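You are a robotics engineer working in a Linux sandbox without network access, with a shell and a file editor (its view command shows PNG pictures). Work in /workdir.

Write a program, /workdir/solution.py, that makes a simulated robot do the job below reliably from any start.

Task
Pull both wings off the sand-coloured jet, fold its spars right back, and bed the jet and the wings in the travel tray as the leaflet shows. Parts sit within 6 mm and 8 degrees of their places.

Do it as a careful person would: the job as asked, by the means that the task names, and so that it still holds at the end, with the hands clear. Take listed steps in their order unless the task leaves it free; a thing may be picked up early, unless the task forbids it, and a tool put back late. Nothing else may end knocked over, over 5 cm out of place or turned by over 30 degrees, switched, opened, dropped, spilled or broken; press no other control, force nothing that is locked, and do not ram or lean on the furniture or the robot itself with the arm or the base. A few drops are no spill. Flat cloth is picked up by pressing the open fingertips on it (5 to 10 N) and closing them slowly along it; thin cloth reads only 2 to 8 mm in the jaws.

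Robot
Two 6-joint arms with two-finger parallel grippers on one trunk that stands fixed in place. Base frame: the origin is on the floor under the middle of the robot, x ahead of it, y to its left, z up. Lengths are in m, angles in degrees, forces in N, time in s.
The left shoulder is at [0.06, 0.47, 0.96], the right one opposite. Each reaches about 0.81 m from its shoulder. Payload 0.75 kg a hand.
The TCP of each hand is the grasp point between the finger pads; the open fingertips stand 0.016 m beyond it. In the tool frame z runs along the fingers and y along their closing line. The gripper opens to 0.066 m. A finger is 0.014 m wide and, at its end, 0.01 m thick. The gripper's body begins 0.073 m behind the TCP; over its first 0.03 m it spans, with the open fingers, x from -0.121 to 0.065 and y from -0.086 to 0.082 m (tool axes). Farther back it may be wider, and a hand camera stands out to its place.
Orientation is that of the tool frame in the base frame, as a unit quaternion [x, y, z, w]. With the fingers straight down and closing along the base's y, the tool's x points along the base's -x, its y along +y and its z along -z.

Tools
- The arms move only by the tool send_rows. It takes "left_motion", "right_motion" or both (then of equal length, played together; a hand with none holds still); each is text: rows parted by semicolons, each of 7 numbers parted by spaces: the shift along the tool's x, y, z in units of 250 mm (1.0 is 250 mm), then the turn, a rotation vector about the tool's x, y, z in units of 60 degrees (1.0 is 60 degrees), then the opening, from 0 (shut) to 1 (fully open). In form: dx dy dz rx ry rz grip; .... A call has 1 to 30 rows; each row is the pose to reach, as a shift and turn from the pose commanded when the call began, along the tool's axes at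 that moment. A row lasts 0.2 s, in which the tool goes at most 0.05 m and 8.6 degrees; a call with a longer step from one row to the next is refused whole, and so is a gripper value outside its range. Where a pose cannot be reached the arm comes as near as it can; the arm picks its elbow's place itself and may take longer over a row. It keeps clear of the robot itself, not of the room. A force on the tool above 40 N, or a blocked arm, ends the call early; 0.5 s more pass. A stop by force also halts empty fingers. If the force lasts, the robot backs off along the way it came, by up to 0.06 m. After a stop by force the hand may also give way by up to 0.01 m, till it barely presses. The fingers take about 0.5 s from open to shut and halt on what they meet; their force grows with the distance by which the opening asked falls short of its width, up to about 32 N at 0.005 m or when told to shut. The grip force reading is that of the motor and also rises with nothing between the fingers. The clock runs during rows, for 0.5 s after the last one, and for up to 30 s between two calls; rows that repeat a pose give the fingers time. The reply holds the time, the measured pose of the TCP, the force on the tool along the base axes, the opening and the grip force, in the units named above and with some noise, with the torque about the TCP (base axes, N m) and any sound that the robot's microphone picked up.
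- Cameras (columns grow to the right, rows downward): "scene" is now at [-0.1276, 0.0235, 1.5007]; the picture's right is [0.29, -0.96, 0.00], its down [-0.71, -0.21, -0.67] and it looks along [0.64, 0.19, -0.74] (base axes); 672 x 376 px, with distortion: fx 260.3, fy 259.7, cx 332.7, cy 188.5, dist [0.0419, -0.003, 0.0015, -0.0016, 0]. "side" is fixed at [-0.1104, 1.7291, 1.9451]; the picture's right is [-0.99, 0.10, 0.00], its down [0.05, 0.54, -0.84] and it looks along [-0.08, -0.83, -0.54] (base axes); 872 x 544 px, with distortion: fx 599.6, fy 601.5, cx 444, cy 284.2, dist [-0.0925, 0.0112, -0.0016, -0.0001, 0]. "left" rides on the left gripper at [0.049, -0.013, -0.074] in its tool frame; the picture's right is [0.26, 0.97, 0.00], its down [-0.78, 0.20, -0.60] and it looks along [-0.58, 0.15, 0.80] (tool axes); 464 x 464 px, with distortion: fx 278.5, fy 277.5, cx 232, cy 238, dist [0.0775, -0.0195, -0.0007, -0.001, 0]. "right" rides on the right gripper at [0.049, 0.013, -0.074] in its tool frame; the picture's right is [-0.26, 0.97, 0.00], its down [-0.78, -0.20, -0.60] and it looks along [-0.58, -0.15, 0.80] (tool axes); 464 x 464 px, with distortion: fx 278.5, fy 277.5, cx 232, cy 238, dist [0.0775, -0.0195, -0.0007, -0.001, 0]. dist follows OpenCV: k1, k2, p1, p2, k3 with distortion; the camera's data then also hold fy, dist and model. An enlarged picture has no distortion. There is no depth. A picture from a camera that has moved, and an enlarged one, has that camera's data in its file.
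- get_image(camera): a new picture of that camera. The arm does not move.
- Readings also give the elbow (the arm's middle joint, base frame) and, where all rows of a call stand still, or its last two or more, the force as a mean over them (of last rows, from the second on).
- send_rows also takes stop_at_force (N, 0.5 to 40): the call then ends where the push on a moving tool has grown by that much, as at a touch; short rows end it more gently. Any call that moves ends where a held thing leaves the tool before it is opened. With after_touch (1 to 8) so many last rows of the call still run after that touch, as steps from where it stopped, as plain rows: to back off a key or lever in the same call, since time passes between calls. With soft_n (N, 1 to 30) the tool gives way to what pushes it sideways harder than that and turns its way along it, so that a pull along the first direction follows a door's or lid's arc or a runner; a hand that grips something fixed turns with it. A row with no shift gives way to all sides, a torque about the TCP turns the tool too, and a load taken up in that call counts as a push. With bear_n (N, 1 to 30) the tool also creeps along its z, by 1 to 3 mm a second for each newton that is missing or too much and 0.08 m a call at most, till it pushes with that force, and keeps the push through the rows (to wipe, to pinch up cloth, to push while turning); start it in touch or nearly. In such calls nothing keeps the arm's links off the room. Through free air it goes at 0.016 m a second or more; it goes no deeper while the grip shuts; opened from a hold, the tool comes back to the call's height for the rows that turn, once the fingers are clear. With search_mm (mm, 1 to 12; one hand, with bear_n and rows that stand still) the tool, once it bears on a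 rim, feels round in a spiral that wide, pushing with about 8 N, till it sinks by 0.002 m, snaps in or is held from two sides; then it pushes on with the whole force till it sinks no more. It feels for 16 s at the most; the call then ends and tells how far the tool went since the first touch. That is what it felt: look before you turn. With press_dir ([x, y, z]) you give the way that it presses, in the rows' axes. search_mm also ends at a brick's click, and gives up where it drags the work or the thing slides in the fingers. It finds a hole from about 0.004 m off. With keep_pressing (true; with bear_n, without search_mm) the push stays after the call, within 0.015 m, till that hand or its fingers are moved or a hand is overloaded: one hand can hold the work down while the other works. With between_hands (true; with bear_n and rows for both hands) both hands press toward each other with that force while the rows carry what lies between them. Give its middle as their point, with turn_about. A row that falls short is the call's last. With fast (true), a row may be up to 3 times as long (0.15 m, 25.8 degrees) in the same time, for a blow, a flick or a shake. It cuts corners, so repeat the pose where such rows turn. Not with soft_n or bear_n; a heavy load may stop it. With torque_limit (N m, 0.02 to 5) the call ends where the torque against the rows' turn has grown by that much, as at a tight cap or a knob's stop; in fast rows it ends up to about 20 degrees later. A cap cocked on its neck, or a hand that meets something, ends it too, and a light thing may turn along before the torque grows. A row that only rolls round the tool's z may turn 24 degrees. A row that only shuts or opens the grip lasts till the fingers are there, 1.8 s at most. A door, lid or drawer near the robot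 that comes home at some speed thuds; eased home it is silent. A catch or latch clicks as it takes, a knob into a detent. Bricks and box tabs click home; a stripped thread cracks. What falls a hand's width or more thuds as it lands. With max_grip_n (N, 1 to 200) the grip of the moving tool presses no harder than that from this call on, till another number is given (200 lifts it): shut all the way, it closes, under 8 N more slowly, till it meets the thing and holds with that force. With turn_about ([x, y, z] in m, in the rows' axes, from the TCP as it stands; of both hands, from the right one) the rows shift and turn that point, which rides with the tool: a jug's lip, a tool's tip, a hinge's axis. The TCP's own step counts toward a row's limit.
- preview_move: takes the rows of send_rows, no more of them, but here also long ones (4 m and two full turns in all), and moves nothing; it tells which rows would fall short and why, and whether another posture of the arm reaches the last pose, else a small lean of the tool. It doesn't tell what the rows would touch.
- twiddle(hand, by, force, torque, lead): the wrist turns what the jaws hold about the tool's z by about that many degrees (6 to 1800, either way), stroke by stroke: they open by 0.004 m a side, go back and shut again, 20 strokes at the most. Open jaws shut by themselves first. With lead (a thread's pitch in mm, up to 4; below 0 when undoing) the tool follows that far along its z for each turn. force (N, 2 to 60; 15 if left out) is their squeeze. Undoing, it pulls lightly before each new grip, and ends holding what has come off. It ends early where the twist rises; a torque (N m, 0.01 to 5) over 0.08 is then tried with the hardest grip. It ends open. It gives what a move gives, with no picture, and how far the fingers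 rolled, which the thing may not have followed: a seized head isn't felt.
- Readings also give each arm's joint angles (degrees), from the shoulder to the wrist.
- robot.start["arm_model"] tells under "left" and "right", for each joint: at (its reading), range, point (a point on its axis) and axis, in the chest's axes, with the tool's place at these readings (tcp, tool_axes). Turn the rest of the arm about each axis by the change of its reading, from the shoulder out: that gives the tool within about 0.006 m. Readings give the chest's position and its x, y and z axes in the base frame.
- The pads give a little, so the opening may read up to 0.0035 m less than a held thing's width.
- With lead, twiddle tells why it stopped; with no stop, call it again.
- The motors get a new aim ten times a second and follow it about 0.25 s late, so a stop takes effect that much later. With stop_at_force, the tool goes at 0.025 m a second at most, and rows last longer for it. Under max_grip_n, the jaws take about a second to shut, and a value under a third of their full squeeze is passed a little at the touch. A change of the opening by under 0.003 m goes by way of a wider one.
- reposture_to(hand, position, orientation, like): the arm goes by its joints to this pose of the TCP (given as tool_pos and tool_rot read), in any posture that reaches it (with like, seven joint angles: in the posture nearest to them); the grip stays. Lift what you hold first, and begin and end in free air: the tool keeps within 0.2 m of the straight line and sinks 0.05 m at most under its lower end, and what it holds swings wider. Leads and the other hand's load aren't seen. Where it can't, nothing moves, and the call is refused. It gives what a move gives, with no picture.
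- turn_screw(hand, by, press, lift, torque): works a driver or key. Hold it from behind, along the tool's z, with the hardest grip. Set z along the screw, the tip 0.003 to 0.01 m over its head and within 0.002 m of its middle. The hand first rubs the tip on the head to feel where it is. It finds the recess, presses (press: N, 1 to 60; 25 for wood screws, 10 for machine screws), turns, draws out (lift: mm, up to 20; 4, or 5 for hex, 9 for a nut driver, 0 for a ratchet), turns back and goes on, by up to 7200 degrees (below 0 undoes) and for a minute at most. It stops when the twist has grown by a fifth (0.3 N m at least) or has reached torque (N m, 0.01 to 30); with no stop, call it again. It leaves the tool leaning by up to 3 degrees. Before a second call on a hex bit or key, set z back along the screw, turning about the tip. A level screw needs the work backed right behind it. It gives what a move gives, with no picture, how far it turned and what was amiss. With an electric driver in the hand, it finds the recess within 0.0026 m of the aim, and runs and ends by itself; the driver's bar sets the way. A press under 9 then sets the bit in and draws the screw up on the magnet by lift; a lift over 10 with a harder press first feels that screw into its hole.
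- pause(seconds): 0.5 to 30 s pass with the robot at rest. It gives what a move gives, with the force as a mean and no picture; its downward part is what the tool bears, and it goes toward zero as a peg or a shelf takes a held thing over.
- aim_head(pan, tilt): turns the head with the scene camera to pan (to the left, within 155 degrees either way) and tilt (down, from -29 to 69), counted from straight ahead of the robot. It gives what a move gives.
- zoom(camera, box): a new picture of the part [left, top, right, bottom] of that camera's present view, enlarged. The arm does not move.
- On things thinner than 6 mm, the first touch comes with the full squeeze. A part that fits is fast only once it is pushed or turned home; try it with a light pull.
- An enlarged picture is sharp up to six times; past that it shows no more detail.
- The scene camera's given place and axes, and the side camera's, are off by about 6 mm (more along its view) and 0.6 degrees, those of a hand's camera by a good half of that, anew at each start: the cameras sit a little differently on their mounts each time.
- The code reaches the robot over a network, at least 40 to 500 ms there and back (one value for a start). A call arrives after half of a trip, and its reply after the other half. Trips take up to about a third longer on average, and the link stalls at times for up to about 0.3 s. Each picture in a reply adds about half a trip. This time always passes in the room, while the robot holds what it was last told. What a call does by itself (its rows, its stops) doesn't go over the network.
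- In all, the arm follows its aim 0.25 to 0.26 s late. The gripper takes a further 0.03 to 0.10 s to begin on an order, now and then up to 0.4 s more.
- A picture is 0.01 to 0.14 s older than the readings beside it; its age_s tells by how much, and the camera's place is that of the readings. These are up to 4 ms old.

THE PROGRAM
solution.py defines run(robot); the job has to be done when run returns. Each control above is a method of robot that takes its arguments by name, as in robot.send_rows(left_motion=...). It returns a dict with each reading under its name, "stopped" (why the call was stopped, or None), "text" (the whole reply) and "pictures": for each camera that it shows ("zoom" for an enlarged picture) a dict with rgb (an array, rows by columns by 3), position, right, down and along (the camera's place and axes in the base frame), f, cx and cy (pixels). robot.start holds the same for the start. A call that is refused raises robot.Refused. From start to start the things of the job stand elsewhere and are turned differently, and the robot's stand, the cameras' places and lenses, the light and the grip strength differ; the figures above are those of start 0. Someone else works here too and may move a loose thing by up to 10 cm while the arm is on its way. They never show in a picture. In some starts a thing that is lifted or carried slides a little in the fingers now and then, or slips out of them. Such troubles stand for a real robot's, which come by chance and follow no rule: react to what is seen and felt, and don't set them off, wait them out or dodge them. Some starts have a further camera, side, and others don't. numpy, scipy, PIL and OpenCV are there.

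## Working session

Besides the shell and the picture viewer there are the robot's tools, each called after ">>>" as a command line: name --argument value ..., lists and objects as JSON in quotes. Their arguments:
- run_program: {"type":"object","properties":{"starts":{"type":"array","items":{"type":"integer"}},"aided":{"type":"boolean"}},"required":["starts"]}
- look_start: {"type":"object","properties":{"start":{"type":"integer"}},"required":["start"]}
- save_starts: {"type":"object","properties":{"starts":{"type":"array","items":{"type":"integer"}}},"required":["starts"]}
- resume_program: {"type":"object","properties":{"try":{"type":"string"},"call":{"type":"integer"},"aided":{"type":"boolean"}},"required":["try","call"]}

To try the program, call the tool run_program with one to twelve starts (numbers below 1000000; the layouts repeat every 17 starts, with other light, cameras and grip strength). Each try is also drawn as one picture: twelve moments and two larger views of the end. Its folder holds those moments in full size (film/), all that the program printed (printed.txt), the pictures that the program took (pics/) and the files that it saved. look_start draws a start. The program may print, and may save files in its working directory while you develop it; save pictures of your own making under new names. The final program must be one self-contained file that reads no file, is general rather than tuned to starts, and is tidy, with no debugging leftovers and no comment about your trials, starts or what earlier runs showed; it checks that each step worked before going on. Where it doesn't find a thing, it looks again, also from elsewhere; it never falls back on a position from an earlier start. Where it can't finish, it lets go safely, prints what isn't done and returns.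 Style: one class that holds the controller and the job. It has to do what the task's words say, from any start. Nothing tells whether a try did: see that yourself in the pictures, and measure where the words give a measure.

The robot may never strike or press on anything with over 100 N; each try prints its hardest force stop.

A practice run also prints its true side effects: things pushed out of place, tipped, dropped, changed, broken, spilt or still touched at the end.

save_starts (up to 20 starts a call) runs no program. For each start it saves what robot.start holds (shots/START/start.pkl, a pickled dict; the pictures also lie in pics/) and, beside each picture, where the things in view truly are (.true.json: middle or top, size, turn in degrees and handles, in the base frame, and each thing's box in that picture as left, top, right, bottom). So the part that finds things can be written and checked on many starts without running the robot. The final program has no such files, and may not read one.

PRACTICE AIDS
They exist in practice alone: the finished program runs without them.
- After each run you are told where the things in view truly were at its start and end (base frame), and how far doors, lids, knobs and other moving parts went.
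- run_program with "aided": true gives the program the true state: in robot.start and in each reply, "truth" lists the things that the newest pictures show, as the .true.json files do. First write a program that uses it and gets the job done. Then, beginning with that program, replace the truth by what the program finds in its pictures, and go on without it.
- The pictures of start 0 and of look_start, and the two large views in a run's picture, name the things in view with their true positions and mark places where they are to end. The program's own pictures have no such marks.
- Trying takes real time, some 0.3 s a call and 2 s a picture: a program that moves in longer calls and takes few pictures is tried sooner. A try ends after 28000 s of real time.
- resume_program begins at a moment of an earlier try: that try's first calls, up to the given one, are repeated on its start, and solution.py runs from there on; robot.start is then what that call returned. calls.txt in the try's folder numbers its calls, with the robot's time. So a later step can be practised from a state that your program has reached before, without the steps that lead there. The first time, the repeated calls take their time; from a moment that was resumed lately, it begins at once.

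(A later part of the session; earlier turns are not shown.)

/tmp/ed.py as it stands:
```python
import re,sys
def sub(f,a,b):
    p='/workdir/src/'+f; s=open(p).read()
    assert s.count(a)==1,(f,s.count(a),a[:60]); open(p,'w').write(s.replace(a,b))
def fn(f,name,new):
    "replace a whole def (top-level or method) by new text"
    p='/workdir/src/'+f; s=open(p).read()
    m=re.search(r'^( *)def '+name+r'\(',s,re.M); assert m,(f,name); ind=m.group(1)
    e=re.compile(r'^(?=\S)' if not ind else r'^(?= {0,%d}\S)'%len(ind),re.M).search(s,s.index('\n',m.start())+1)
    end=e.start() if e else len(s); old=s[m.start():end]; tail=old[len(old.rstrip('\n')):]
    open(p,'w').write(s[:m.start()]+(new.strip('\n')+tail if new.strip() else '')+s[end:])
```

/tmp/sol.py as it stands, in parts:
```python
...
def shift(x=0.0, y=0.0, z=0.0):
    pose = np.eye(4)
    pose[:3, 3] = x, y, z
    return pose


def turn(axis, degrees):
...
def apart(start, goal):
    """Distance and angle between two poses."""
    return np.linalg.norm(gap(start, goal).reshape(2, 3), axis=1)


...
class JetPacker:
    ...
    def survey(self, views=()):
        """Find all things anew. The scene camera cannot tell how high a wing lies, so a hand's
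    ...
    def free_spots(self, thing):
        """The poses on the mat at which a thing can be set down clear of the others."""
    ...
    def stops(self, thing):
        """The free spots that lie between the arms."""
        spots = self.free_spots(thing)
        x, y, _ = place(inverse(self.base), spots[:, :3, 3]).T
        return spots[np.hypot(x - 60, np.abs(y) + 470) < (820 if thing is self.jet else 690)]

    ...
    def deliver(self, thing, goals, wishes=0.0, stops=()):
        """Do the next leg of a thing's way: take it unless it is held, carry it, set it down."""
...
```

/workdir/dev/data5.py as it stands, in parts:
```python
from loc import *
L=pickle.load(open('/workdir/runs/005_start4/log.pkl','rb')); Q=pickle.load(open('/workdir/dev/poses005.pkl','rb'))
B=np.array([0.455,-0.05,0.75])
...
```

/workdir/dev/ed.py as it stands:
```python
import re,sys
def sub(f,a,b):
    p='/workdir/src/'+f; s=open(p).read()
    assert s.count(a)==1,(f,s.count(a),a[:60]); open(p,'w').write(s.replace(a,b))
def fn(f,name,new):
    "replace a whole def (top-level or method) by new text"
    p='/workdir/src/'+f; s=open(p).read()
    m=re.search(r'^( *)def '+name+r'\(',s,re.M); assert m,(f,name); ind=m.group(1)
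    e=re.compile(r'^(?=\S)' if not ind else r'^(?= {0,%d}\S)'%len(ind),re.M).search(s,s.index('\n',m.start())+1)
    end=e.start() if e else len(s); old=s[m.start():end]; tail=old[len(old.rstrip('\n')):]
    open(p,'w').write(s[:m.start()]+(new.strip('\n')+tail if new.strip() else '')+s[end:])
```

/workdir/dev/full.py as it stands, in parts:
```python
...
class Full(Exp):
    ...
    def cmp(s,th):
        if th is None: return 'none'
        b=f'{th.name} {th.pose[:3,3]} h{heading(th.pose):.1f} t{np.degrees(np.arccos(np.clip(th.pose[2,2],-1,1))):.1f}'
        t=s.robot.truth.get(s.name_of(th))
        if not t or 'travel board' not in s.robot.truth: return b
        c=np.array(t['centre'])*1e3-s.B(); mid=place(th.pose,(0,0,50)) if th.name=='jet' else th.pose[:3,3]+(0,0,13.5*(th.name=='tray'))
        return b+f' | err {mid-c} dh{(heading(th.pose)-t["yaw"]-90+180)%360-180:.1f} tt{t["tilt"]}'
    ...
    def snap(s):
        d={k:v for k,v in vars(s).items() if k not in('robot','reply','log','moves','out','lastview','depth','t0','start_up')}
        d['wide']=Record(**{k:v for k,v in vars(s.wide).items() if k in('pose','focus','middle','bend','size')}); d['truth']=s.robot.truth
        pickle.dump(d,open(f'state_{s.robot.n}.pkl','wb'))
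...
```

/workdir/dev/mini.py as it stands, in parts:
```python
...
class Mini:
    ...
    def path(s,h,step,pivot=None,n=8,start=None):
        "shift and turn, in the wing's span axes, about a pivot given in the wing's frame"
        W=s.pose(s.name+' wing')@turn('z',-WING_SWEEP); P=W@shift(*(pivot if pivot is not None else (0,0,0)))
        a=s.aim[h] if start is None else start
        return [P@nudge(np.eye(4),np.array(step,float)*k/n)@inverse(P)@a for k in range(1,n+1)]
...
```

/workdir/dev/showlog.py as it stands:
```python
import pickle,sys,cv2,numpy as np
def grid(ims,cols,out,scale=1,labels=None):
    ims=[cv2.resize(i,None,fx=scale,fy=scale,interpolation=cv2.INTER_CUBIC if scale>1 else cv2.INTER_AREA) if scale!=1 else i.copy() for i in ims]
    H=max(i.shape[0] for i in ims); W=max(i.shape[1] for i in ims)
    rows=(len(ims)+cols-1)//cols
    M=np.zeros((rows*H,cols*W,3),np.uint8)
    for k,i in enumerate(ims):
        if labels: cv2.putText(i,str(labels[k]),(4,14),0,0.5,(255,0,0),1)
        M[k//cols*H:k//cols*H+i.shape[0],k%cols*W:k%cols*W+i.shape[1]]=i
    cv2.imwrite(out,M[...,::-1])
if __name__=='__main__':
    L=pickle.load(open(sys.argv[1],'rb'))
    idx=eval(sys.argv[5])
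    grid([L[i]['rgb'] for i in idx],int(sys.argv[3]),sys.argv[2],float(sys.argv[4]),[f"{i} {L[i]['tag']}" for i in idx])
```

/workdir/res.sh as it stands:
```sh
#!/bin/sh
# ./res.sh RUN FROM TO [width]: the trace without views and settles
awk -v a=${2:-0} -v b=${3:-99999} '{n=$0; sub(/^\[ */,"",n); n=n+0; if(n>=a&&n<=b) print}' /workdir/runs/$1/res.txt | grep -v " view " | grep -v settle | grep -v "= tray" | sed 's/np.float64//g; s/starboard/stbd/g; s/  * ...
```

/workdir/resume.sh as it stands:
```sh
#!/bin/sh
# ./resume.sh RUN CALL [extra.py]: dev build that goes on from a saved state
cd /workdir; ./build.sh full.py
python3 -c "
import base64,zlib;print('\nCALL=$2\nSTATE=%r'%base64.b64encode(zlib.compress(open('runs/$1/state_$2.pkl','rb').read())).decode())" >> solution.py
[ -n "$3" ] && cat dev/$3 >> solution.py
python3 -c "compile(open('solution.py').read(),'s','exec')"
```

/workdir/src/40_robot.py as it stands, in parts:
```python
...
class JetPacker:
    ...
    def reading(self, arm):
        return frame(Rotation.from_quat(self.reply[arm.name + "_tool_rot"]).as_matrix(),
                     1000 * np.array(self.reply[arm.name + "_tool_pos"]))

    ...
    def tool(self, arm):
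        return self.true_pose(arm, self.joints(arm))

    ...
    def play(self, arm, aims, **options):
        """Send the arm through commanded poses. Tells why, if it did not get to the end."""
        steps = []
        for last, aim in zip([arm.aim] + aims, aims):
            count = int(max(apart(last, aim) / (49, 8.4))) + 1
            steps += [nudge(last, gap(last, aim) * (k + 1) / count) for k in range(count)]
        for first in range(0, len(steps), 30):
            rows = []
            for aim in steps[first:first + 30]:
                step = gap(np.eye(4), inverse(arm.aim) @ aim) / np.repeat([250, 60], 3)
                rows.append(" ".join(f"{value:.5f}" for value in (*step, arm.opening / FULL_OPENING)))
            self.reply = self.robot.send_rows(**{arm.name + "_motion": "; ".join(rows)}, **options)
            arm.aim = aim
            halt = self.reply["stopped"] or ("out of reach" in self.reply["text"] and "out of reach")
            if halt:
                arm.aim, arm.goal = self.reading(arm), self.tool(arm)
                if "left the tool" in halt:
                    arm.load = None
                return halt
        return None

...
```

```bash
cd /workdir; ./res.sh 043_start17 40 175 135 | grep -v "= spars"
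```

```text
[48 131s] = jet [46.2 230.1 -0.5] h-11.6 t0.1 | err [0.1 0.1 -0.5] dh0.4 tt0
[48 131s] = port wing [-111.1 167.6 2.8] h-7.0 t0.2 | err [-0.1 0.6 -0.2] dh0.0 tt0 level1 sc0.86 w4.80
[48 131s] = stbd wing [130.4 170.2 45.3] h-0.2 t2.9 | err [0.4 1.2 1.3] dh-0.2 tt3 level0 sc0.70 w3.28
[48 131s] WORK_LOOSE stbd wing
[48 131s] !! NoWay no way was found to move the stbd wing
[48 131s] BRING_JET_BETWEEN stbd wing
[48 131s] plan jet left (0, -1, 0, 1) -> [-100. 280. 0.] h0 t0 0.1s
[48 131s] PICK left jet (0, -1, 0, 1)
[50 142s] follow 0.90 n92 step[-0.4 -0.2 0.2 -0.1 -0. 0.1] jet [45.8 229.9 -0.3] h-11.6 t0.1 | err [-0.3 -0. -0.3] dh0.4 tt0
[53 146s] follow 0.89 n69 step[-0.1 -0.2 0.3 -0.1 0. -0. ] jet [45.7 229.7 -0. ] h-11.6 t0.2 | err [-0.4 -0.1 -0.1] dh0.4 tt0
[58 154s] jaws 0.0 -> 1.8 gf 33.3 tool [-14.3 90.8 61.6] F[3.4 -3.4 2.3]
[58 154s] SET_JET_DOWN left .
[58 154s] LIFT left 20
[60 157s] follow 0.78 n26 step[-2.5 0.9 15.2 0.7 -0.2 0.6] jet [43.2 230.6 15.1] h-10.9 t0.6 | err [-0.1 0.2 -2.9] dh0.1 tt2
[62 158s] follow 0.79 n26 step[2.6 -1. 4.4 -0.6 0.7 -0.3] jet [45.8 229.6 19.5] h-11.2 t0.4 | err [0.1 -0.3 -2.5] dh-0.2 tt1
[64 162s] follow 0.70 n17 step[-144.5 50.9 0.1 -0.4 -0.7 11.6] jet [-98.8 280.5 19.6] h0.4 t0.7 | err [-0.2 2. -2.4] dh0.4 tt2
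[67 168s] RELEASE left 60
[68 170s] jaws 21.8 -> 22.0 gf 0.1 tool [-130. 131.5 61.5] F[-1.1 1.6 -0.5]
[70 174s] SURVEY .
[81 209s] = jet [-98.9 279.7 -0.5] h0.1 t0.1 | err [-0.9 0.7 -0.5] dh0.1 tt0
[81 209s] = stbd wing [-4.5 239.5 46. ] h11.2 t2.7 | err [-0.5 1.5 1. ] dh0.2 tt3 level0 sc0.70 w3.05
[81 209s] = port wing [-111.2 167.6 2.5] h-7.0 t0.1 | err [-0.2 0.6 -0.5] dh-0.0 tt0 level1 sc0.83 w0.62
[81 209s] WORK_LOOSE stbd wing
[81 209s] plan stbd wing left (1, 42, 33, -1) -> [97.5 238.5 46. ] h11 t3 0.0s
[81 209s] plan jet right (0, -1, 35, 1) -> [-98.9 279.7 -0.5] h0 t0 0.0s
[84 224s] PICK right jet (0, -1, 35, 1)
[87 231s] follow 0.97 n65 step[0.3 -0.2 -0. 0.2 0.1 -0.1] jet [-98.5 279.5 -0.5] h0.0 t0.2 | err [-0.5 0.3 -0.5] dh0.0 tt0
[89 234s] follow 0.94 n44 step[0.4 -0. -0. 0.2 0.2 -0.2] jet [-98.2 279.5 -0.5] h-0.2 t0.4 | err [0. 0.2 -0.5] dh-0.2 tt0
[94 242s] jaws 0.0 -> 2.0 gf 32.8 tool [-128. 132.5 59. ] F[3.1 3.8 -1.1]
[95 242s] follow 0.91 n34 step[-1. -0.5 0.3 1.4 -0.3 0.8] jet [-99.2 279. -0.2] h0.6 t1.8 | err [-0.3 -1.6 -5.2] dh-0.4 tt5
[95 242s] PICK left stbd wing (1, 42, 33, -1)
[98 254s] follow 0.68 n86 step[-0.8 3.4 0.9 0.4 -0.1 1.7] stbd wing [-5.2 241.7 45.8] h13.5 t4.8 | err [-0.2 1.7 -1.2] dh0.5 tt8
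[100 256s] follow 0.72 n89 step[-0.4 0. 0.1 -0.2 -0.9 0.1] stbd wing [-5.6 241.7 45.9] h13.6 t4.4 | err [-0.6 1.7 -1.1] dh-0.4 tt8
[103 262s] jaws 0.0 -> 30.0 gf 33.1 tool [31.1 233.5 53.5] F[0.8 -2.7 1.2]
[111 282s] HALT left ['stopped in row 5 (left hand): the held thing left the tool; the commanded pose is now the measured one'] [3.3 -2
[111 282s] !! Trouble the left arm halted: stopped in row 5 (left hand): the held thing left the tool; the commanded pose is now the me
[111 282s] RECOVER
[111 282s] RELEASE left
[112 283s] jaws 20.3 -> 20.1 gf 0.1 tool [169.5 168.6 63.1] F[-4.4 3.1 -0.9]
[115 289s] RELEASE right
[116 290s] jaws 21.8 -> 22.1 gf 0.1 tool [-102.4 123.5 68.9] F[-0.5 0.2 -1.3]
[118 295s] SURVEY .
[142 378s] = jet [-62.9 267.7 -0.6] h-3.8 t0.2 | err [-0. 0.7 -0.6] dh0.2 tt0
[142 378s] = port wing [-139.4 147.9 2.6] h80.5 t0.1 | err [-0.4 0.9 -0.4] dh-0.5 tt0 level1 sc0.80 w3.45
[142 378s] = stbd wing [27.2 225.1 45.9] h12.5 t3.2 | err [0.2 1.1 0.9] dh0.5 tt3 level0 sc0.67 w2.79
[142 378s] WORK_LOOSE stbd wing
[142 378s] plan stbd wing left (1, 42, 33, 1) -> [133.2 226.6 45.9] h12 t3 0.0s
[142 378s] plan jet right (0, -1, 45, -1) -> [-62.9 267.7 -0.6] h-4 t0 0.0s
[145 394s] PICK right jet (0, -1, 45, -1)
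[147 400s] follow 0.79 n119 step[0.1 -1.5 -0.7 -0.2 -0. -0.3] jet [-62.8 266.2 -1.3] h-4.1 t0.2 | err [0.1 -0.7 -1.3] dh-0.1 tt0
[150 404s] follow 0.72 n71 step[-0. -0.2 0.3 -0. -0. -0.1] jet [-62.8 266. -1. ] h-4.2 t0.3 | err [0.1 -0.9 -1. ] dh-0.2 tt0
[153 410s] jaws 0.0 -> 2.0 gf 33.1 tool [-103. 120.5 59.1] F[1.7 2.5 0.7]
[154 410s] follow 0.92 n23 step[-1.2 0.7 0.5 0.8 -1.4 0. ] jet [-64. 266.7 -0.5] h-4.2 t1.7 | err [-4.3 -0.8 -2.6] dh-0.2 tt2
[154 410s] PICK left stbd wing (1, 42, 33, 1)
[156 414s] follow 0.76 n73 step[1.5 1.5 1.3 0.4 0.3 0.5] stbd wing [26.1 224.5 49. ] h12.5 t3.9 | err [-1.9 0.5 1. ] dh-0.5 tt7
[158 416s] follow 0.77 n75 step[1. 0.1 -0.7 -0.3 0.2 -0.5] stbd wing [27.1 224.6 48.3] h12.0 t3.6 | err [-0.9 1.6 0.3] dh0.0 tt7
[162 424s] jaws 0.0 -> 27.6 gf 33.3 tool [63.9 215.9 54.8] F[2.5 -2.6 1.7]
[168 436s] follow 0.80 n17 step[61.5 -31.9 6.5 1.5 1.7 -6.8] jet [-2.5 234.8 5.9] h-11.0 t2.0 | err [-11.4 1.1 1.9] dh3.0 tt3
[169 436s] follow 0.81 n48 step[63.9 -47. -3.2 0.6 2.9 -6.5] stbd wing [91. 177.6 45. ] h5.6 t5.3 | err [2. 1.6 0. ] dh0.6 tt7
```

```bash
cd /workdir; ./res.sh 043_start17 170 215 135 | grep -v "= spars"; cd dev; python3 - <<'E'
from lib import *
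np.set_printoptions(precision=0)
M=pickle.load(open('../runs/043_start17/moves.pkl','rb'))
for m in M:
    if 103<m['n']<112 or 162<m['n']<190: print(m['n'],m['arm'][0],'read',m['R'][:3,3],'lag',m['A'][:3,3]-m['R'][:3,3],'F',m['F'])
E
```

```text
[182 469s] HALT left ['stopped in row 7 (left hand): the held thing left the tool; the commanded pose is now the measured one'] [-2.3 1
[182 469s] !! Trouble the left arm halted: stopped in row 7 (left hand): the held thing left the tool; the commanded pose is now the me
[182 469s] RECOVER
[182 469s] RELEASE left
[183 470s] jaws 20.2 -> 20.0 gf 0.2 tool [-30.9 316.9 68.8] F[-2.4 1.8 1.8]
[186 478s] RELEASE right
[187 479s] jaws 22.3 -> 22.9 gf 4.0 tool [-231.4 167.4 53.1] F[0.8 2.2 0.7]
[189 483s] SURVEY .
[212 564s] = none
[212 564s] = port wing [-137. 146.3 2.6] h94.3 t0.1 | err [-1. 1.3 -0.4] dh0.3 tt0 level1 sc0.79 w8.91
[212 564s] RECOVER
[212 564s] RELEASE left
[213 567s] jaws 73.0 -> 66.0 gf 0.0 tool [-45.9 164.6 138.8] F[-0.9 0.8 -0.1]
[215 571s] SURVEY .
104 l read [548. 231. 801.] lag [ 8.  1. 13.] F [-0. -2.  0.]
105 l read [560. 224. 801.] lag [11.  5. 14.] F [-6. -0. -0.]
106 l read [574. 214. 801.] lag [13.  7. 15.] F [-5. -2.  2.]
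107 l read [594. 200. 800.] lag [16. 11. 19.] F [-7.  1.  2.]
108 l read [614. 183. 799.] lag [21. 16. 24.] F [-10.   3.  -7.]
109 l read [634. 165. 799.] lag [24. 18. 30.] F [-15.   6.  -5.]
110 l read [652. 150. 799.] lag [26. 21. 35.] F [-5. -1. -6.]
111 l read [677. 168. 810.] lag [0. 0. 0.] F [ 3. -2.  0.]
163 l read [585. 215. 804.] lag [ 9.  0. 16.] F [-4.  2. -0.]
164 l read [598. 204. 803.] lag [12.  6. 18.] F [-2. -1.  0.]
165 l read [616. 187. 803.] lag [14. 12. 20.] F [-4. -2. -1.]
166 l read [639. 165. 799.] lag [20. 17. 25.] F [-5. -1.  1.]
167 l read [638. 166. 799.] lag [ 6. -4. 18.] F [-0. -2.  1.]
170 l read [633. 168. 799.] lag [10.  4. 19.] F [-1. -3.  2.]
171 l read [623. 176. 800.] lag [14. 10. 18.] F [-6.  1.  3.]
172 l read [611. 187. 800.] lag [15. 17. 17.] F [-4. -5.  2.]
173 l read [597. 202. 802.] lag [16. 20. 15.] F [-5. -4.  2.]
174 l read [584. 217. 804.] lag [15. 21. 11.] F [-2. -5.  1.]
175 l read [571. 235. 808.] lag [11. 19.  9.] F [-3. -5.  2.]
176 l read [555. 251. 814.] lag [ 8. 17.  5.] F [ 1. -4.  3.]
177 l read [543. 265. 821.] lag [ 3. 13.  1.] F [ 2. -6.  3.]
178 l read [532. 276. 826.] lag [ 0. 13. -1.] F [ 4. -6.  4.]
179 l read [525. 283. 825.] lag [-2.  9.  0.] F [ 7. -5.  4.]
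180 l read [509. 294. 826.] lag [-0.  8. -1.] F [ 2. -5.  5.]
181 l read [496. 309. 817.] lag [-6. -1. -4.] F [ 4. -2.  9.]
182 l read [484. 322. 824.] lag [0. 0. 0.] F [-2.  2.  1.]
183 l read [485. 322. 824.] lag [-1. -0. -0.] F [-2.  2.  2.]
184 l read [482. 317. 838.] lag [ 1. -2.  5.] F [-2.  1. -0.]
185 l read [467. 306. 865.] lag [-1. -2.  5.] F [ 1. -0. -1.]
186 r read [292. 164. 806.] lag [51. -9. 22.] F [2. 1. 2.]
187 r read [274. 168. 805.] lag [ 70. -13.  23.] F [1. 2. 1.]
188 r read [274. 160. 812.] lag [ 68. -14.  24.] F [2. 4. 1.]
189 r read [277. 133. 832.] lag [ 63. -10.  27.] F [-1. -3. -1.]
```

```bash
cd /workdir; ./res.sh 043_start15 50 330 128 | grep -v "= spars" | grep -v "RELEASE\|RECOVER\|HALT\|SURVEY\|PICK" | awk '/follow/{if(p)next; p=1; print; next} {p=0; print}'
```

```text
[54 170s] = jet [45.1 268.9 -0.7] h-20.7 t0.2 | err [-0.1 0.9 -0.7] dh0.3 tt0
[54 170s] = stbd wing [150.3 170.4 47. ] h7.4 t11.3 | err [0.3 0.4 1. ] dh-0.6 tt12 level0 sc0.80 w5.65
[54 170s] = port wing [-97. 143.6 50.5] h16.7 t2.7 | err [0. 0.6 0.5] dh-0.3 tt3 level0 sc0.86 w4.07
[54 170s] TAKE_OFF port wing
[54 170s] plan port wing left (-1, 5, -15, -1) -> [-126.9 143.6 52.1] h17 t3 0.5s
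[56 181s] follow 0.79 n97 step[-0.6 -0.2 -0.5 0.5 -0. 0.1] port wing [-97.6 143.4 50. ] h16.8 t2.6 | err [-0.6 0.4 0. ] dh-0.2 t
[61 192s] jaws 0.0 -> 37.4 gf 19.0 tool [-103.9 130.7 56.4] F[-1.4 1.9 -0.2]
[62 192s] follow 0.74 n82 step[-0.8 2.5 -1.3 -0.4 -1.3 0.1] port wing [-98.4 145.7 48.6] h16.9 t1.6 | err [-1.4 -0.3 -0.4] dh-0.
[65 196s] jet came along 0.77 jet [22.1 267.1 -0.8] h-22.2 t0.4 | err [-0.2 0. -0.8] dh-0.2 tt0
[68 201s] jet came along 0.85 jet [-3.6 262.4 -0.5] h-25.4 t2.2 | err [0.4 0.2 -2.5] dh0.6 tt4
[68 201s] !! Trouble the port wing sits tight
[70 206s] jaws 44.5 -> 44.6 gf 0.0 tool [-164.5 134.5 62.9] F[1. -0.9 0. ]
[92 290s] = jet [-4.7 261.8 -0.7] h-24.9 t0.2 | err [-0.9 -0.2 -0.7] dh0.1 tt0
[92 290s] = stbd wing [93. 155.3 46.9] h2.7 t11.2 | err [0. 0.3 0.9] dh-0.3 tt12 level0 sc0.78 w5.17
[92 290s] = port wing [-158.7 149.2 48.7] h16.5 t0.9 | err [-0.7 0.2 0.7] dh-0.5 tt1 level0 sc0.86 w4.64
[92 290s] WORK_LOOSE port wing
[92 290s] !! NoWay the port wing is not on a spar between the hands
[92 290s] WORK_LOOSE stbd wing
[92 290s] !! NoWay the stbd wing is not on a spar between the hands
[92 290s] BRING_JET_BETWEEN port wing
[92 290s] !! NoWay no way was found to move the jet
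[92 290s] BRING_JET_BETWEEN stbd wing
[92 290s] plan jet right (0, 1, 45, 1) -> [-120. 240. 0.] h15 t0 0.1s
[98 319s] follow 0.96 n124 step[-1.2 -0.1 0.5 0.1 0.2 0.2] jet [-5.9 261.8 -0.2] h-24.7 t0.1 | err [-1.9 -0.3 -0.2] dh0.3 tt0
[108 339s] jaws 0.0 -> 2.1 gf 33.3 tool [-40. 115.2 59.7] F[0. -0.1 -0.2]
[108 339s] SET_JET_DOWN right .
[108 339s] LIFT right 20
[110 342s] follow 0.93 n106 step[-2.1 0.6 19.4 5. -2.1 0.4] jet [-8.2 262.9 19.3] h-24.2 t5.7 | err [-2. 0.3 0. ] dh-0.2 tt6
[121 364s] jaws 22.0 -> 22.2 gf 0.0 tool [-53.6 110.6 71.4] F[-3.2 -2.2 -0.2]
[141 438s] = jet [-119.4 240.5 -0.4] h15.2 t0.1 | err [-0.5 -0.6 -0.4] dh0.2 tt0
[141 438s] = stbd wing [24.4 219.3 46.8] h40.8 t11.8 | err [-0.6 0.3 0.8] dh-0.2 tt12 level0 sc0.78 w4.86
[141 438s] WORK_LOOSE stbd wing
[141 438s] plan stbd wing left (1, 42, 25, -1) -> [78.4 249.7 46.8] h41 t12 0.0s
[141 438s] plan jet right (0, -1, 35, 1) -> [-119.4 240.5 -0.4] h15 t0 0.0s
[146 462s] follow 0.96 n100 step[0.1 0.3 -0.2 0.2 -0. -0. ] jet [-119.3 240.8 -0.6] h15.1 t0.4 | err [-0.4 -0.5 -0.6] dh0.1 tt0
[152 474s] jaws 0.0 -> 2.1 gf 33.2 tool [-109.7 91.4 59.3] F[-1.4 -0.9 -0.1]
[153 474s] follow 0.93 n54 step[-0.9 0.3 0.1 2.4 0.7 1.2] jet [-120. 241. -0.6] h16.2 t2.9 | err [-0.5 0.5 -6.7] dh0.2 tt6
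[161 495s] jaws 0.0 -> 29.9 gf 32.2 tool [62.1 236.1 56.9] F[-0.7 0.8 2.6]
[163 499s] !! Trouble the left arm halted: stopped in row 1 (left hand): the held thing left the tool; the commanded pose is now
[164 501s] jaws 20.2 -> 20.1 gf 0.1 tool [67.2 240.3 63.3] F[2.7 -1.7 0.1]
[168 509s] jaws 21.8 -> 22.0 gf 0.1 tool [-113.5 92.5 59.8] F[-1.3 -1.1 -0.5]
[191 596s] = jet [-125.1 245.4 -0.4] h16.2 t0.1 | err [-0.1 0.3 -0.4] dh0.2 tt0
[191 596s] = stbd wing [18. 200. 46.3] h31.8 t8.3 | err [0. 1. 0.3] dh-0.2 tt8 level0 sc0.83 w5.56
[191 596s] WORK_LOOSE stbd wing
[191 596s] plan stbd wing left (1, 42, 33, 1) -> [68.7 218.6 46.3] h32 t8 0.0s
[191 596s] plan jet right (0, -1, 20, 1) -> [-125.1 245.4 -0.4] h16 t0 0.0s
[196 619s] follow 0.96 n96 step[0.2 0.1 -0.1 0.2 -0.2 -0. ] jet [-124.9 245.6 -0.5] h16.2 t0.4 | err [-0.1 0.3 -0.5] dh0.2 tt0
[203 633s] jaws 0.0 -> 2.0 gf 32.8 tool [-111.4 95.2 59.2] F[1.1 1.8 0. ]
[204 633s] follow 0.92 n43 step[-0.8 -0.3 -1.3 3.1 0.5 1.6] jet [-125.9 245.7 -2. ] h17.8 t3.7 | err [-1.3 1.5 -10.1] dh-0.2 tt8
[211 649s] jaws 0.0 -> 25.1 gf 30.2 tool [57.6 209.2 53.3] F[3.3 -2.2 -1.1]
[212 650s] !! Trouble the left arm halted: stopped in row 1 (left hand): the held thing left the tool; the commanded pose is now
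[213 652s] jaws 20.0 -> 20.2 gf 0.2 tool [60.6 206.1 59.7] F[1.4 -1.9 1.1]
[217 660s] jaws 21.9 -> 22.0 gf 0.1 tool [-115.9 97.3 60.3] F[-1.4 -1.8 -0.2]
[240 745s] = jet [-130. 250.2 -0.4] h17.5 t0.1 | err [-1.1 0.1 -0.4] dh0.5 tt0
[240 745s] = stbd wing [16.9 234.8 46.3] h51.9 t8.1 | err [-0.1 0.8 0.3] dh-0.1 tt8 level0 sc0.80 w4.87
[240 745s] WORK_LOOSE stbd wing
[240 745s] plan stbd wing left (1, 42, 18, -1) -> [55. 267.2 46.3] h52 t8 0.0s
[240 745s] plan jet right (0, -1, 45, 1) -> [-130. 250.2 -0.4] h17 t0 0.0s
[245 767s] follow 0.97 n116 step[0. 0.4 -0.3 0.2 -0.1 -0. ] jet [-130. 250.6 -0.7] h17.5 t0.3 | err [-1.1 0.3 -0.7] dh0.5 tt0
[250 777s] jaws 0.0 -> 1.9 gf 32.7 tool [-113.9 99.9 59.2] F[-0.3 -0.7 -0.5]
[251 777s] follow 0.94 n72 step[-0.6 -0. 1.4 2.5 1.1 0.7] jet [-130.5 250.5 0.5] h18.1 t2.9 | err [-0.6 0.1 -3.5] dh0.1 tt4
[263 806s] jaws 0.0 -> 29.5 gf 33.2 tool [54.5 257.9 58.2] F[1.2 0.4 -0.1]
[264 809s] !! Trouble the left arm halted: stopped in row 8 (left hand): the held thing left the tool; the commanded pose is now
[265 811s] jaws 20.1 -> 20.2 gf 0.1 tool [66.8 277.7 61.7] F[3.8 -1.1 -0.9]
[269 819s] jaws 22.0 -> 22.1 gf 0.2 tool [-124.9 105.6 59.3] F[2. 0.3 0.1]
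[293 908s] = jet [-142.5 256.6 -0.7] h18.9 t0.1 | err [-0.6 -0.4 -0.7] dh-0.1 tt0
[293 908s] = stbd wing [6.4 226.9 47.8] h48.5 t7.2 | err [-0.6 0.9 0.8] dh0.5 tt7 level0 sc0.83 w5.30
[293 908s] WORK_LOOSE stbd wing
[293 908s] plan stbd wing left (1, 42, 18, 1) -> [36.9 249.7 47.8] h48 t7 0.0s
[293 908s] plan jet right (0, -1, 35, -1) -> [-142.5 256.6 -0.7] h19 t0 0.0s
[299 934s] follow 0.90 n157 step[0.3 0.5 -0.2 0.1 -0.2 -0.2] jet [-142.2 257.1 -0.9] h18.8 t0.3 | err [-0.5 -0. -0.9] dh-0.2 tt0
[308 952s] jaws 0.0 -> 2.1 gf 32.6 tool [-124.6 107.7 59.1] F[1.6 1.6 0.2]
[309 952s] follow 0.94 n36 step[-0.2 -0.3 1.5 2.3 0.1 0.8] jet [-142.3 256.5 0.3] h19.4 t2.3 | err [-0.6 -0.5 -3.7] dh-0.6 tt3
[319 974s] jaws 0.0 -> 26.7 gf 32.6 tool [42.5 255.2 57.1] F[0.2 0.4 2.7]
[320 976s] !! Trouble the left arm halted: stopped in row 7 (left hand): the held thing left the tool; the commanded pose is now
[321 978s] jaws 20.0 -> 20.0 gf 0.1 tool [47.5 274.7 60.6] F[-2.8 1.7 0.5]
[325 986s] jaws 21.9 -> 21.7 gf 0.1 tool [-131.7 110.4 59. ] F[1.9 2.8 0.1]
```

```bash
cd /workdir; python3 - <<'E'
import sys; sys.path.insert(0,'/workdir/dev')
from ed import *
sub('40_robot.py','''                arm.aim, arm.goal = self.reading(arm), self.tool(arm)
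                if "left the tool" in halt:''','''                for each in self.arms if self.reply["stopped"] else [arm]:
                    each.aim, each.goal = self.reading(each), self.tool(each)
                if "left the tool" in halt:''')
E
ls runs/043_start17 | tr '\n' ' '; cat > dev/e_press.py <<'E'

def experiment(s):
    spots=s.free_spots(s.jet); want=shift(-40,140)@turn('z',90)
    for _ in range(3):
        s.deliver(s.jet,spots,np.array([apart(want,p)@(0.1,0.3) for p in spots]),s.stops(s.jet)); s.survey()
        if apart(want,s.jet.pose)[1]<20: break
    s.snap(); print(s.robot.n,s.cmp(s.jet))
E
./resume.sh 043_start17 48 e_press.py
```

```text
calls.txt film film.png log.pkl moves.pkl pics printed.txt res.txt solution.py state_118.pkl state_142.pkl state_189.pkl state_212.pkl state_215.pkl state_227.pkl state_230.pkl state_242.pkl state_245.pkl state_257.pkl state_260.pkl state_272.pkl state_275.pkl state_287.pkl state_290.pkl state_302.pkl state_305.pkl state_317.pkl state_320.pkl state_332.pkl state_335.pkl state_347.pkl state_350.pkl state_362.pkl state_365.pkl state_37.pkl state_377.pkl state_380.pkl state_392.pkl state_395.pkl state_407.pkl state_410.pkl state_422.pkl state_425.pkl state_437.pkl state_440.pkl state_452.pkl state_455.pkl state_467.pkl state_470.pkl state_48.pkl state_482.pkl state_485.pkl state_70.pkl state_81.pkl 
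```

>>> resume_program --try "043_start17" --call 48 --aided true

```text
start 17: the program ran to its end; ended at 290 s after 68 calls; force stops 0; side effects: none; picture: runs/044_start17/film.png
truly, at the start (base frame, m): sand-coloured jet middle [0.551, 0.23, 0.8], turned -102.0 degrees; sand-coloured port wing middle [0.394, 0.167, 0.753], turned -97.0 degrees; sand-coloured starboard wing middle [0.635, 0.169, 0.794], turned -90.0 degrees; travel board middle [0.505, 0.0, 0.747], turned -90.0 degrees; port stub spar middle [0.462, 0.199, 0.797], turned to 0.0 degrees (shut 48.0, open 0.0); travel tray middle [0.485, -0.215, 0.763], turned -90.0 degrees
truly, at the end (base frame, m): sand-coloured jet middle [0.442, 0.121, 0.8], turned 0.0 degrees; sand-coloured port wing middle [0.394, 0.167, 0.753], turned -97.0 degrees; sand-coloured starboard wing middle [0.482, 0.214, 0.795], turned 13.0 degrees; starboard stub spar middle [0.49, 0.202, 0.797], turned to -0.0 degrees (shut 48.0, open 0.0); port stub spar middle [0.491, 0.04, 0.797], turned to 0.1 degrees (shut 48.0, open 0.0); travel board middle [0.505, 0.0, 0.747], turned -90.0 degrees; travel tray middle [0.485, -0.215, 0.763], turned -90.0 degrees
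truly, parts that move: port stub spar turns from 48 (shut) to 0 (open) degrees: 0 at the start, 0 to 0.1 on the way, 0.1 at the end; starboard stub spar turns from 48 (shut) to 0 (open) degrees: 0 at the start, 0 to 0.8 on the way, -0 at the end
116 jet [-62.3 121.4   0.1] h90.1 t0.0 | err [0.7 0.4 0.1] dh0.1 tt0
calls 116 wall 169 cpu 24
```

```bash
cd /workdir; ls; ls src dev runs; wc -l src/*.py; cat build.sh resume.sh; cat dev/expbase.py dev/full.py
```

```text
build.sh
dev
mini.sh
pics
res.sh
resume.sh
runs
shots
solution.py
src
start0
v
dev:
base.py
base2.py
bundle.py
cache9.py
data5.py
e1.py
e2.py
e3.py
e4.py
e5.py
e6.py
e7.py
e8.py
e9.py
e_press.py
e_pry.py
ed.py
expbase.py
found9.pkl
full.py
jetmap.npz
kin.py
lib.py
loc.py
mini.py
mont.py
plot.py
poses005.pkl
scenefix.npy
showlog.py
st.py
t1.py
t10.py
t11.py
t12.py
t13.py
t14.py
t15.py
t16.py
t2.py
t20.py
t21.py
t22.py
t23.py
t24.py
t25.py
t26.py
t27.py
t28.py
t29.py
t3.py
t30.py
t31.py
t32.py
t33.py
t34.py
t35.py
t36.py
t37.py
t38.py
t39.py
t4.py
t40.py
t41.py
t42.py
t43.py
t44.py
t45.py
t46.py
t47.py
t48.py
t49.py
t5.py
t50.py
t6.py
t7.py
t8.py
t9.py
tmp.py
truth.py
vis.py

runs:
003_start16
004_start16
005_start4
006_start4
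006_start9
007_start4
007_start9
008_start4
009_start0
009_start1
009_start11
009_start12
009_start13
009_start14
009_start15
009_start2
009_start3
009_start5
009_start7
009_start9
010_start16
011_start16
011_start4
012_start16
013_start4
014_start9
015_start22
015_start5
015_start9
016_start21
016_start26
016_start4
016_start6
016_start8
016_start9
017_start12
017_start4
017_start6
017_start8
018_start21
018_start4
018_start6
019_start16
019_start21
019_start4
019_start6
020_start16
020_start4
021_start16
021_start4
022_start4
022_start8
023_start4
024_start4
025_start4
026_start0
026_start11
026_start12
026_start16
026_start2
026_start4
027_start1
027_start13
027_start14
027_start15
027_start17
027_start3
027_start7
027_start9
028_start17
029_start17
030_start17
031_start17
032_start17
033_start17
034_start17
035_start17
036_start17
037_start17
038_start17
039_start17
040_start17
041_start17
042_start17
043_start12
043_start15
043_start17
043_start7
044_start17

src:
00_head.py
10_models.py
20_vision.py
30_grips.py
40_robot.py
50_look.py
60_find.py
70_plan.py
80_skills.py
90_job.py
  254 src/00_head.py
  170 src/10_models.py
  241 src/20_vision.py
   85 src/30_grips.py
  186 src/40_robot.py
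  168 src/50_look.py
  220 src/60_find.py
  226 src/70_plan.py
  287 src/80_skills.py
  110 src/90_job.py
 1947 total
#!/bin/sh
cd /workdir
if [ -n "$1" ]; then cat src/*.py dev/expbase.py dev/$1 > solution.py; else cat src/*.py > solution.py; fi
python3 -c "compile(open('solution.py').read(),'s','exec')"
#!/bin/sh
# ./resume.sh RUN CALL [extra.py]: dev build that goes on from a saved state
cd /workdir; ./build.sh full.py
python3 -c "
import base64,zlib;print('\nCALL=$2\nSTATE=%r'%base64.b64encode(zlib.compress(open('runs/$1/state_$2.pkl','rb').read())).decode())" >> solution.py
[ -n "$3" ] && cat dev/$3 >> solution.py
python3 -c "compile(open('solution.py').read(),'s','exec')"


# ======== development only
import pickle
np.set_printoptions(precision=1, suppress=True, linewidth=200)
class Spy:
    def __init__(s, robot): s._r=robot; s.start=robot.start; s.Refused=robot.Refused; s.truth={}; s.note(robot.start); s.n=0
    def note(s, r):
        t=r.get('truth')
        if t: s.truth.update({x['name']:x for x in (t if isinstance(t,list) else t['things'])})
    def __getattr__(s, k):
        def f(**kw):
            r=getattr(s._r,k)(**kw); s.note(r); s.n+=1
            if r.get('stopped'): print('   STOPPED',s.n,k,r['stopped'],file=getattr(s,'__dict__').get('out'))
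            if 'sound' in r.get('text',''): print('   SOUND',s.n,[l for l in r['text'].split('\n') if 'sound' in l],file=s.__dict__.get('out'))
            return r
        return f
class Exp(JetPacker):
    def __init__(s, robot):
        s.log=[]; s.moves=[]; super().__init__(Spy(robot))
    def B(s): return np.array(s.robot.truth['travel board']['centre'])*1e3+[0,0,3]
    def tr(s, name):
        t=[v for k,v in s.robot.truth.items() if name in k][0]
        return np.array(t['centre'])*1e3-s.B(), t.get('yaw',0)+90, t.get('tilt',0), t.get('now')
    def tpose(s, name):
        c,yaw,_,_=s.tr(name)
        if name=='jet': c[2]-=50
        return shift(*c)@turn('z',yaw)
    def say(s, tag, arm=None):
        o=f'[{s.robot.n}] {tag}'
        if arm: T=s.tool(arm); o+=f' tool {T[:3,3]} F {s.force(arm)} w {s.width(arm):.1f} gf {s.reply[arm.name+"_gripper_force"]}'
        for k,t in s.robot.truth.items():
            if 'spar' in k: o+=f' | {k[0]}spar {t["now"]}'
            elif 'sand' in k: o+=f' | {k[14]} {np.round(np.array(t["centre"])*1e3-s.B()).astype(int)} {t["yaw"]+90:.0f} t{t["tilt"]}'
        print(o)
    def keep(s, view, tag):
        s.log.append(dict(tag=tag,n=s.robot.n,truth=dict(s.robot.truth),rgb=view.rgb.astype(np.uint8),pose=view.pose,focus=view.focus,middle=view.middle,bend=view.bend,tool=getattr(view,'tool',None),read={k:v for k,v in s.reply.items() if k not in('pictures','text','truth')},tools=[s.tool(s.left),s.tool(s.right)]))
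        return view
    def look(s, arm, tag):
        v=s.keep(s.hand_view(arm),tag); print(f'   look {len(s.log)-1} {tag} {v.fit.score:.2f} n{v.fit.support.sum():.0f}',v.fit.step); return v
    def scene(s, c, r, tag):
        return s.keep(s.scene_view(np.array(c)+[[x*r,y*r,0] for x in(-1,1) for y in(-1,1)]),tag)
    def save(s): pickle.dump(s.log,open('log.pkl','wb')); pickle.dump(s.moves,open('moves.pkl','wb'))
    def play(s, arm, aims, **k):
        a0=arm.aim; r0=s.reading(arm); ok=super().play(arm,aims,**k); J=lambda T: backward(inverse(arm.shoulder)@T)
        s.moves.append(dict(n=s.robot.n,arm=arm.name,aim0=J(a0),aim=J(arm.aim),read0=J(r0),read=s.joints(arm),rows=len(aims),F=s.force(arm),A=arm.aim,R=s.reading(arm))); return ok
def run(robot):
    e=Exp(robot)
    try: experiment(e)
    finally: e.save()

import time, traceback
class Full(Exp):
    def __init__(s, robot):
        s.out=open('res.txt','w'); s.depth=0; s.t0=time.time(); s.lastview=None; super().__init__(robot); s.robot.out=s.out
    def w(s,*a): print(f'[{s.robot.n:3d} {s.reply.get("t",0):5.0f}s]','  '*s.depth+' '.join(str(x) for x in a),file=s.out,flush=True)
    def name_of(s,th): return {'jet':'sand-coloured jet','tray':'travel tray'}.get(th.name,'sand-coloured '+th.name)
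    def cmp(s,th):
        if th is None: return 'none'
        b=f'{th.name} {th.pose[:3,3]} h{heading(th.pose):.1f} t{np.degrees(np.arccos(np.clip(th.pose[2,2],-1,1))):.1f}'
        t=s.robot.truth.get(s.name_of(th))
        if not t or 'travel board' not in s.robot.truth: return b
        c=np.array(t['centre'])*1e3-s.B(); mid=place(th.pose,(0,0,50)) if th.name=='jet' else th.pose[:3,3]+(0,0,13.5*(th.name=='tray'))
        return b+f' | err {mid-c} dh{(heading(th.pose)-t["yaw"]-90+180)%360-180:.1f} tt{t["tilt"]}'
    def shoot(s,camera,box=None):
        v=super().shoot(camera,box); v.cam=camera; return v
    def hand_view(s,arm):
        v=super().hand_view(arm); s.keep(v,arm.name); s.state()
        s.w(f'view {len(s.log)-1} {arm.name} {"ok" if v.sure else "UNSURE"} {v.fit.score:.2f} n{v.fit.support.sum():.0f}',v.fit.step); return v
    def scene_view(s,p):
        v=super().scene_view(p); s.keep(v,'scene'); s.state(); return v
    def state(s):
        s.log[-1]['things']={t.name:t.pose.copy() for t in (s.tray,s.jet,*s.wings.values()) if t is not None}; s.log[-1]['spars']=dict(s.spars); s.log[-1]['gains']=dict(s.gains)
        s.log[-1]['loads']=[a.load and a.load.name for a in s.arms]
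    def play(s,arm,aims,**k):
        h=super().play(arm,aims,**k)
        if h: s.w('HALT',arm.name,[l for l in s.reply['text'].split('\n') if 'reach' in l or 'stopped' in l],s.force(arm))
        return h
    def follow(s,arm,thing,*a,**k):
        before=thing.pose
        try: f=super().follow(arm,thing,*a,**k)
        except Trouble: s.w('follow FAILED',s.cmp(thing)); raise
        s.log[-1]['after']=(thing.name,thing.pose.copy())
        s.w(f'follow {f.score:.2f} n{f.support.sum():.0f} step{gap(before,thing.pose)}',s.cmp(thing)); return f
    def follow_jet(s,*a):
        r=super().follow_jet(*a); s.w(f'jet came along {r:.2f}',s.cmp(s.jet)); return r
    def settle(s,arm,pose,*a,**k):
        n=s.robot.n; d=super().settle(arm,pose,*a,**k); s.w(f'settle {pose[:3,3]} x{s.robot.n-n} miss {gap(pose,s.tool(arm))} F{s.force(arm)}'); return d
    def set_jaws(s,arm,o,**k):
        r=super().set_jaws(arm,o,**k); s.w(f'jaws {o:.1f} -> {r:.1f} gf {s.reply[arm.name+"_gripper_force"]} tool {s.tool(arm)[:3,3]} F{s.force(arm)}'); return r
    def snap(s):
        d={k:v for k,v in vars(s).items() if k not in('robot','reply','log','moves','out','lastview','depth','t0','start_up')}
        d['wide']=Record(**{k:v for k,v in vars(s.wide).items() if k in('pose','focus','middle','bend','size')}); d['truth']=s.robot.truth
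        pickle.dump(d,open(f'state_{s.robot.n}.pkl','wb'))
    def take_step(s): s.snap(); super().take_step()
    def survey(s,*a,**k):
        s.snap(); r=super().survey(*a,**k)
        for th in (s.tray,s.jet,*s.wings.values()): s.w('  =',s.cmp(th),*([f'level{th.level:d} sc{th.score:.2f} w{th.worth:.2f}'] if th is not None and 'wing' in th.name else []))
        s.w('  = spars',s.spars,[s.robot.truth.get(n+' stub spar',{}).get('now') for n in ('port','starboard')],s.undone()); return r
    def plan(s,thing,*a,**k):
        t=time.process_time(); arm,grip,goal=super().plan(thing,*a,**k)
        s.w(f'plan {thing.name} {arm.name} {grip.key} -> {goal[:3,3]} h{heading(goal):.0f} t{lean(goal):.0f} {time.process_time()-t:.1f}s'); return arm,grip,goal
def _trace(name):
    def f(s,*a,**k):
        d=lambda x: getattr(x,'name',None) or getattr(x,'key',None) or (x if np.ndim(x)==0 else '.')
        s.w(name.upper(),*[d(x) for x in a]); s.depth+=1
        try: return getattr(super(Traced,s),name)(*a,**k)
        except Trouble as e:
            if not hasattr(e,'told'): e.told=1; s.w('!!',type(e).__name__,e)
            raise
        finally: s.depth-=1
    f.__name__=name; return f
class Traced(Full): pass
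for _n in TRACED if 'TRACED' in globals() else 'start_up survey calibrate pick release lift hover set_wing_down set_jet_down take_off lay_aside bring_jet_nearer bring_jet_between pull_apart work_loose fold drag turn_over stow recover push_off nudge_home'.split():
    if hasattr(JetPacker,_n): setattr(Traced,_n,_trace(_n))
def run(robot):
    if 'STATE' in globals():
        import base64,zlib
        e=Traced.__new__(Traced); e.out=open('res.txt','w'); e.depth=0; e.t0=time.time(); e.log=[]; e.moves=[]; e.robot=Spy(robot); e.robot.out=e.out; e.reply=robot.start; e.robot.n=CALL
        d=pickle.loads(zlib.decompress(base64.b64decode(STATE))); e.robot.truth=d.pop('truth'); vars(e).update(d); e.start_up=lambda: []
    else: e=Traced(robot)
    try: (experiment if 'experiment' in globals() else Traced.work)(e)
    except BaseException: traceback.print_exc(file=e.out); raise
    finally: e.w('end; wall %.0f cpu %.0f'%(time.time()-e.t0,time.process_time())); print('calls',e.robot.n,'wall %.0f cpu %.0f'%(time.time()-e.t0,time.process_time())); e.save()
```

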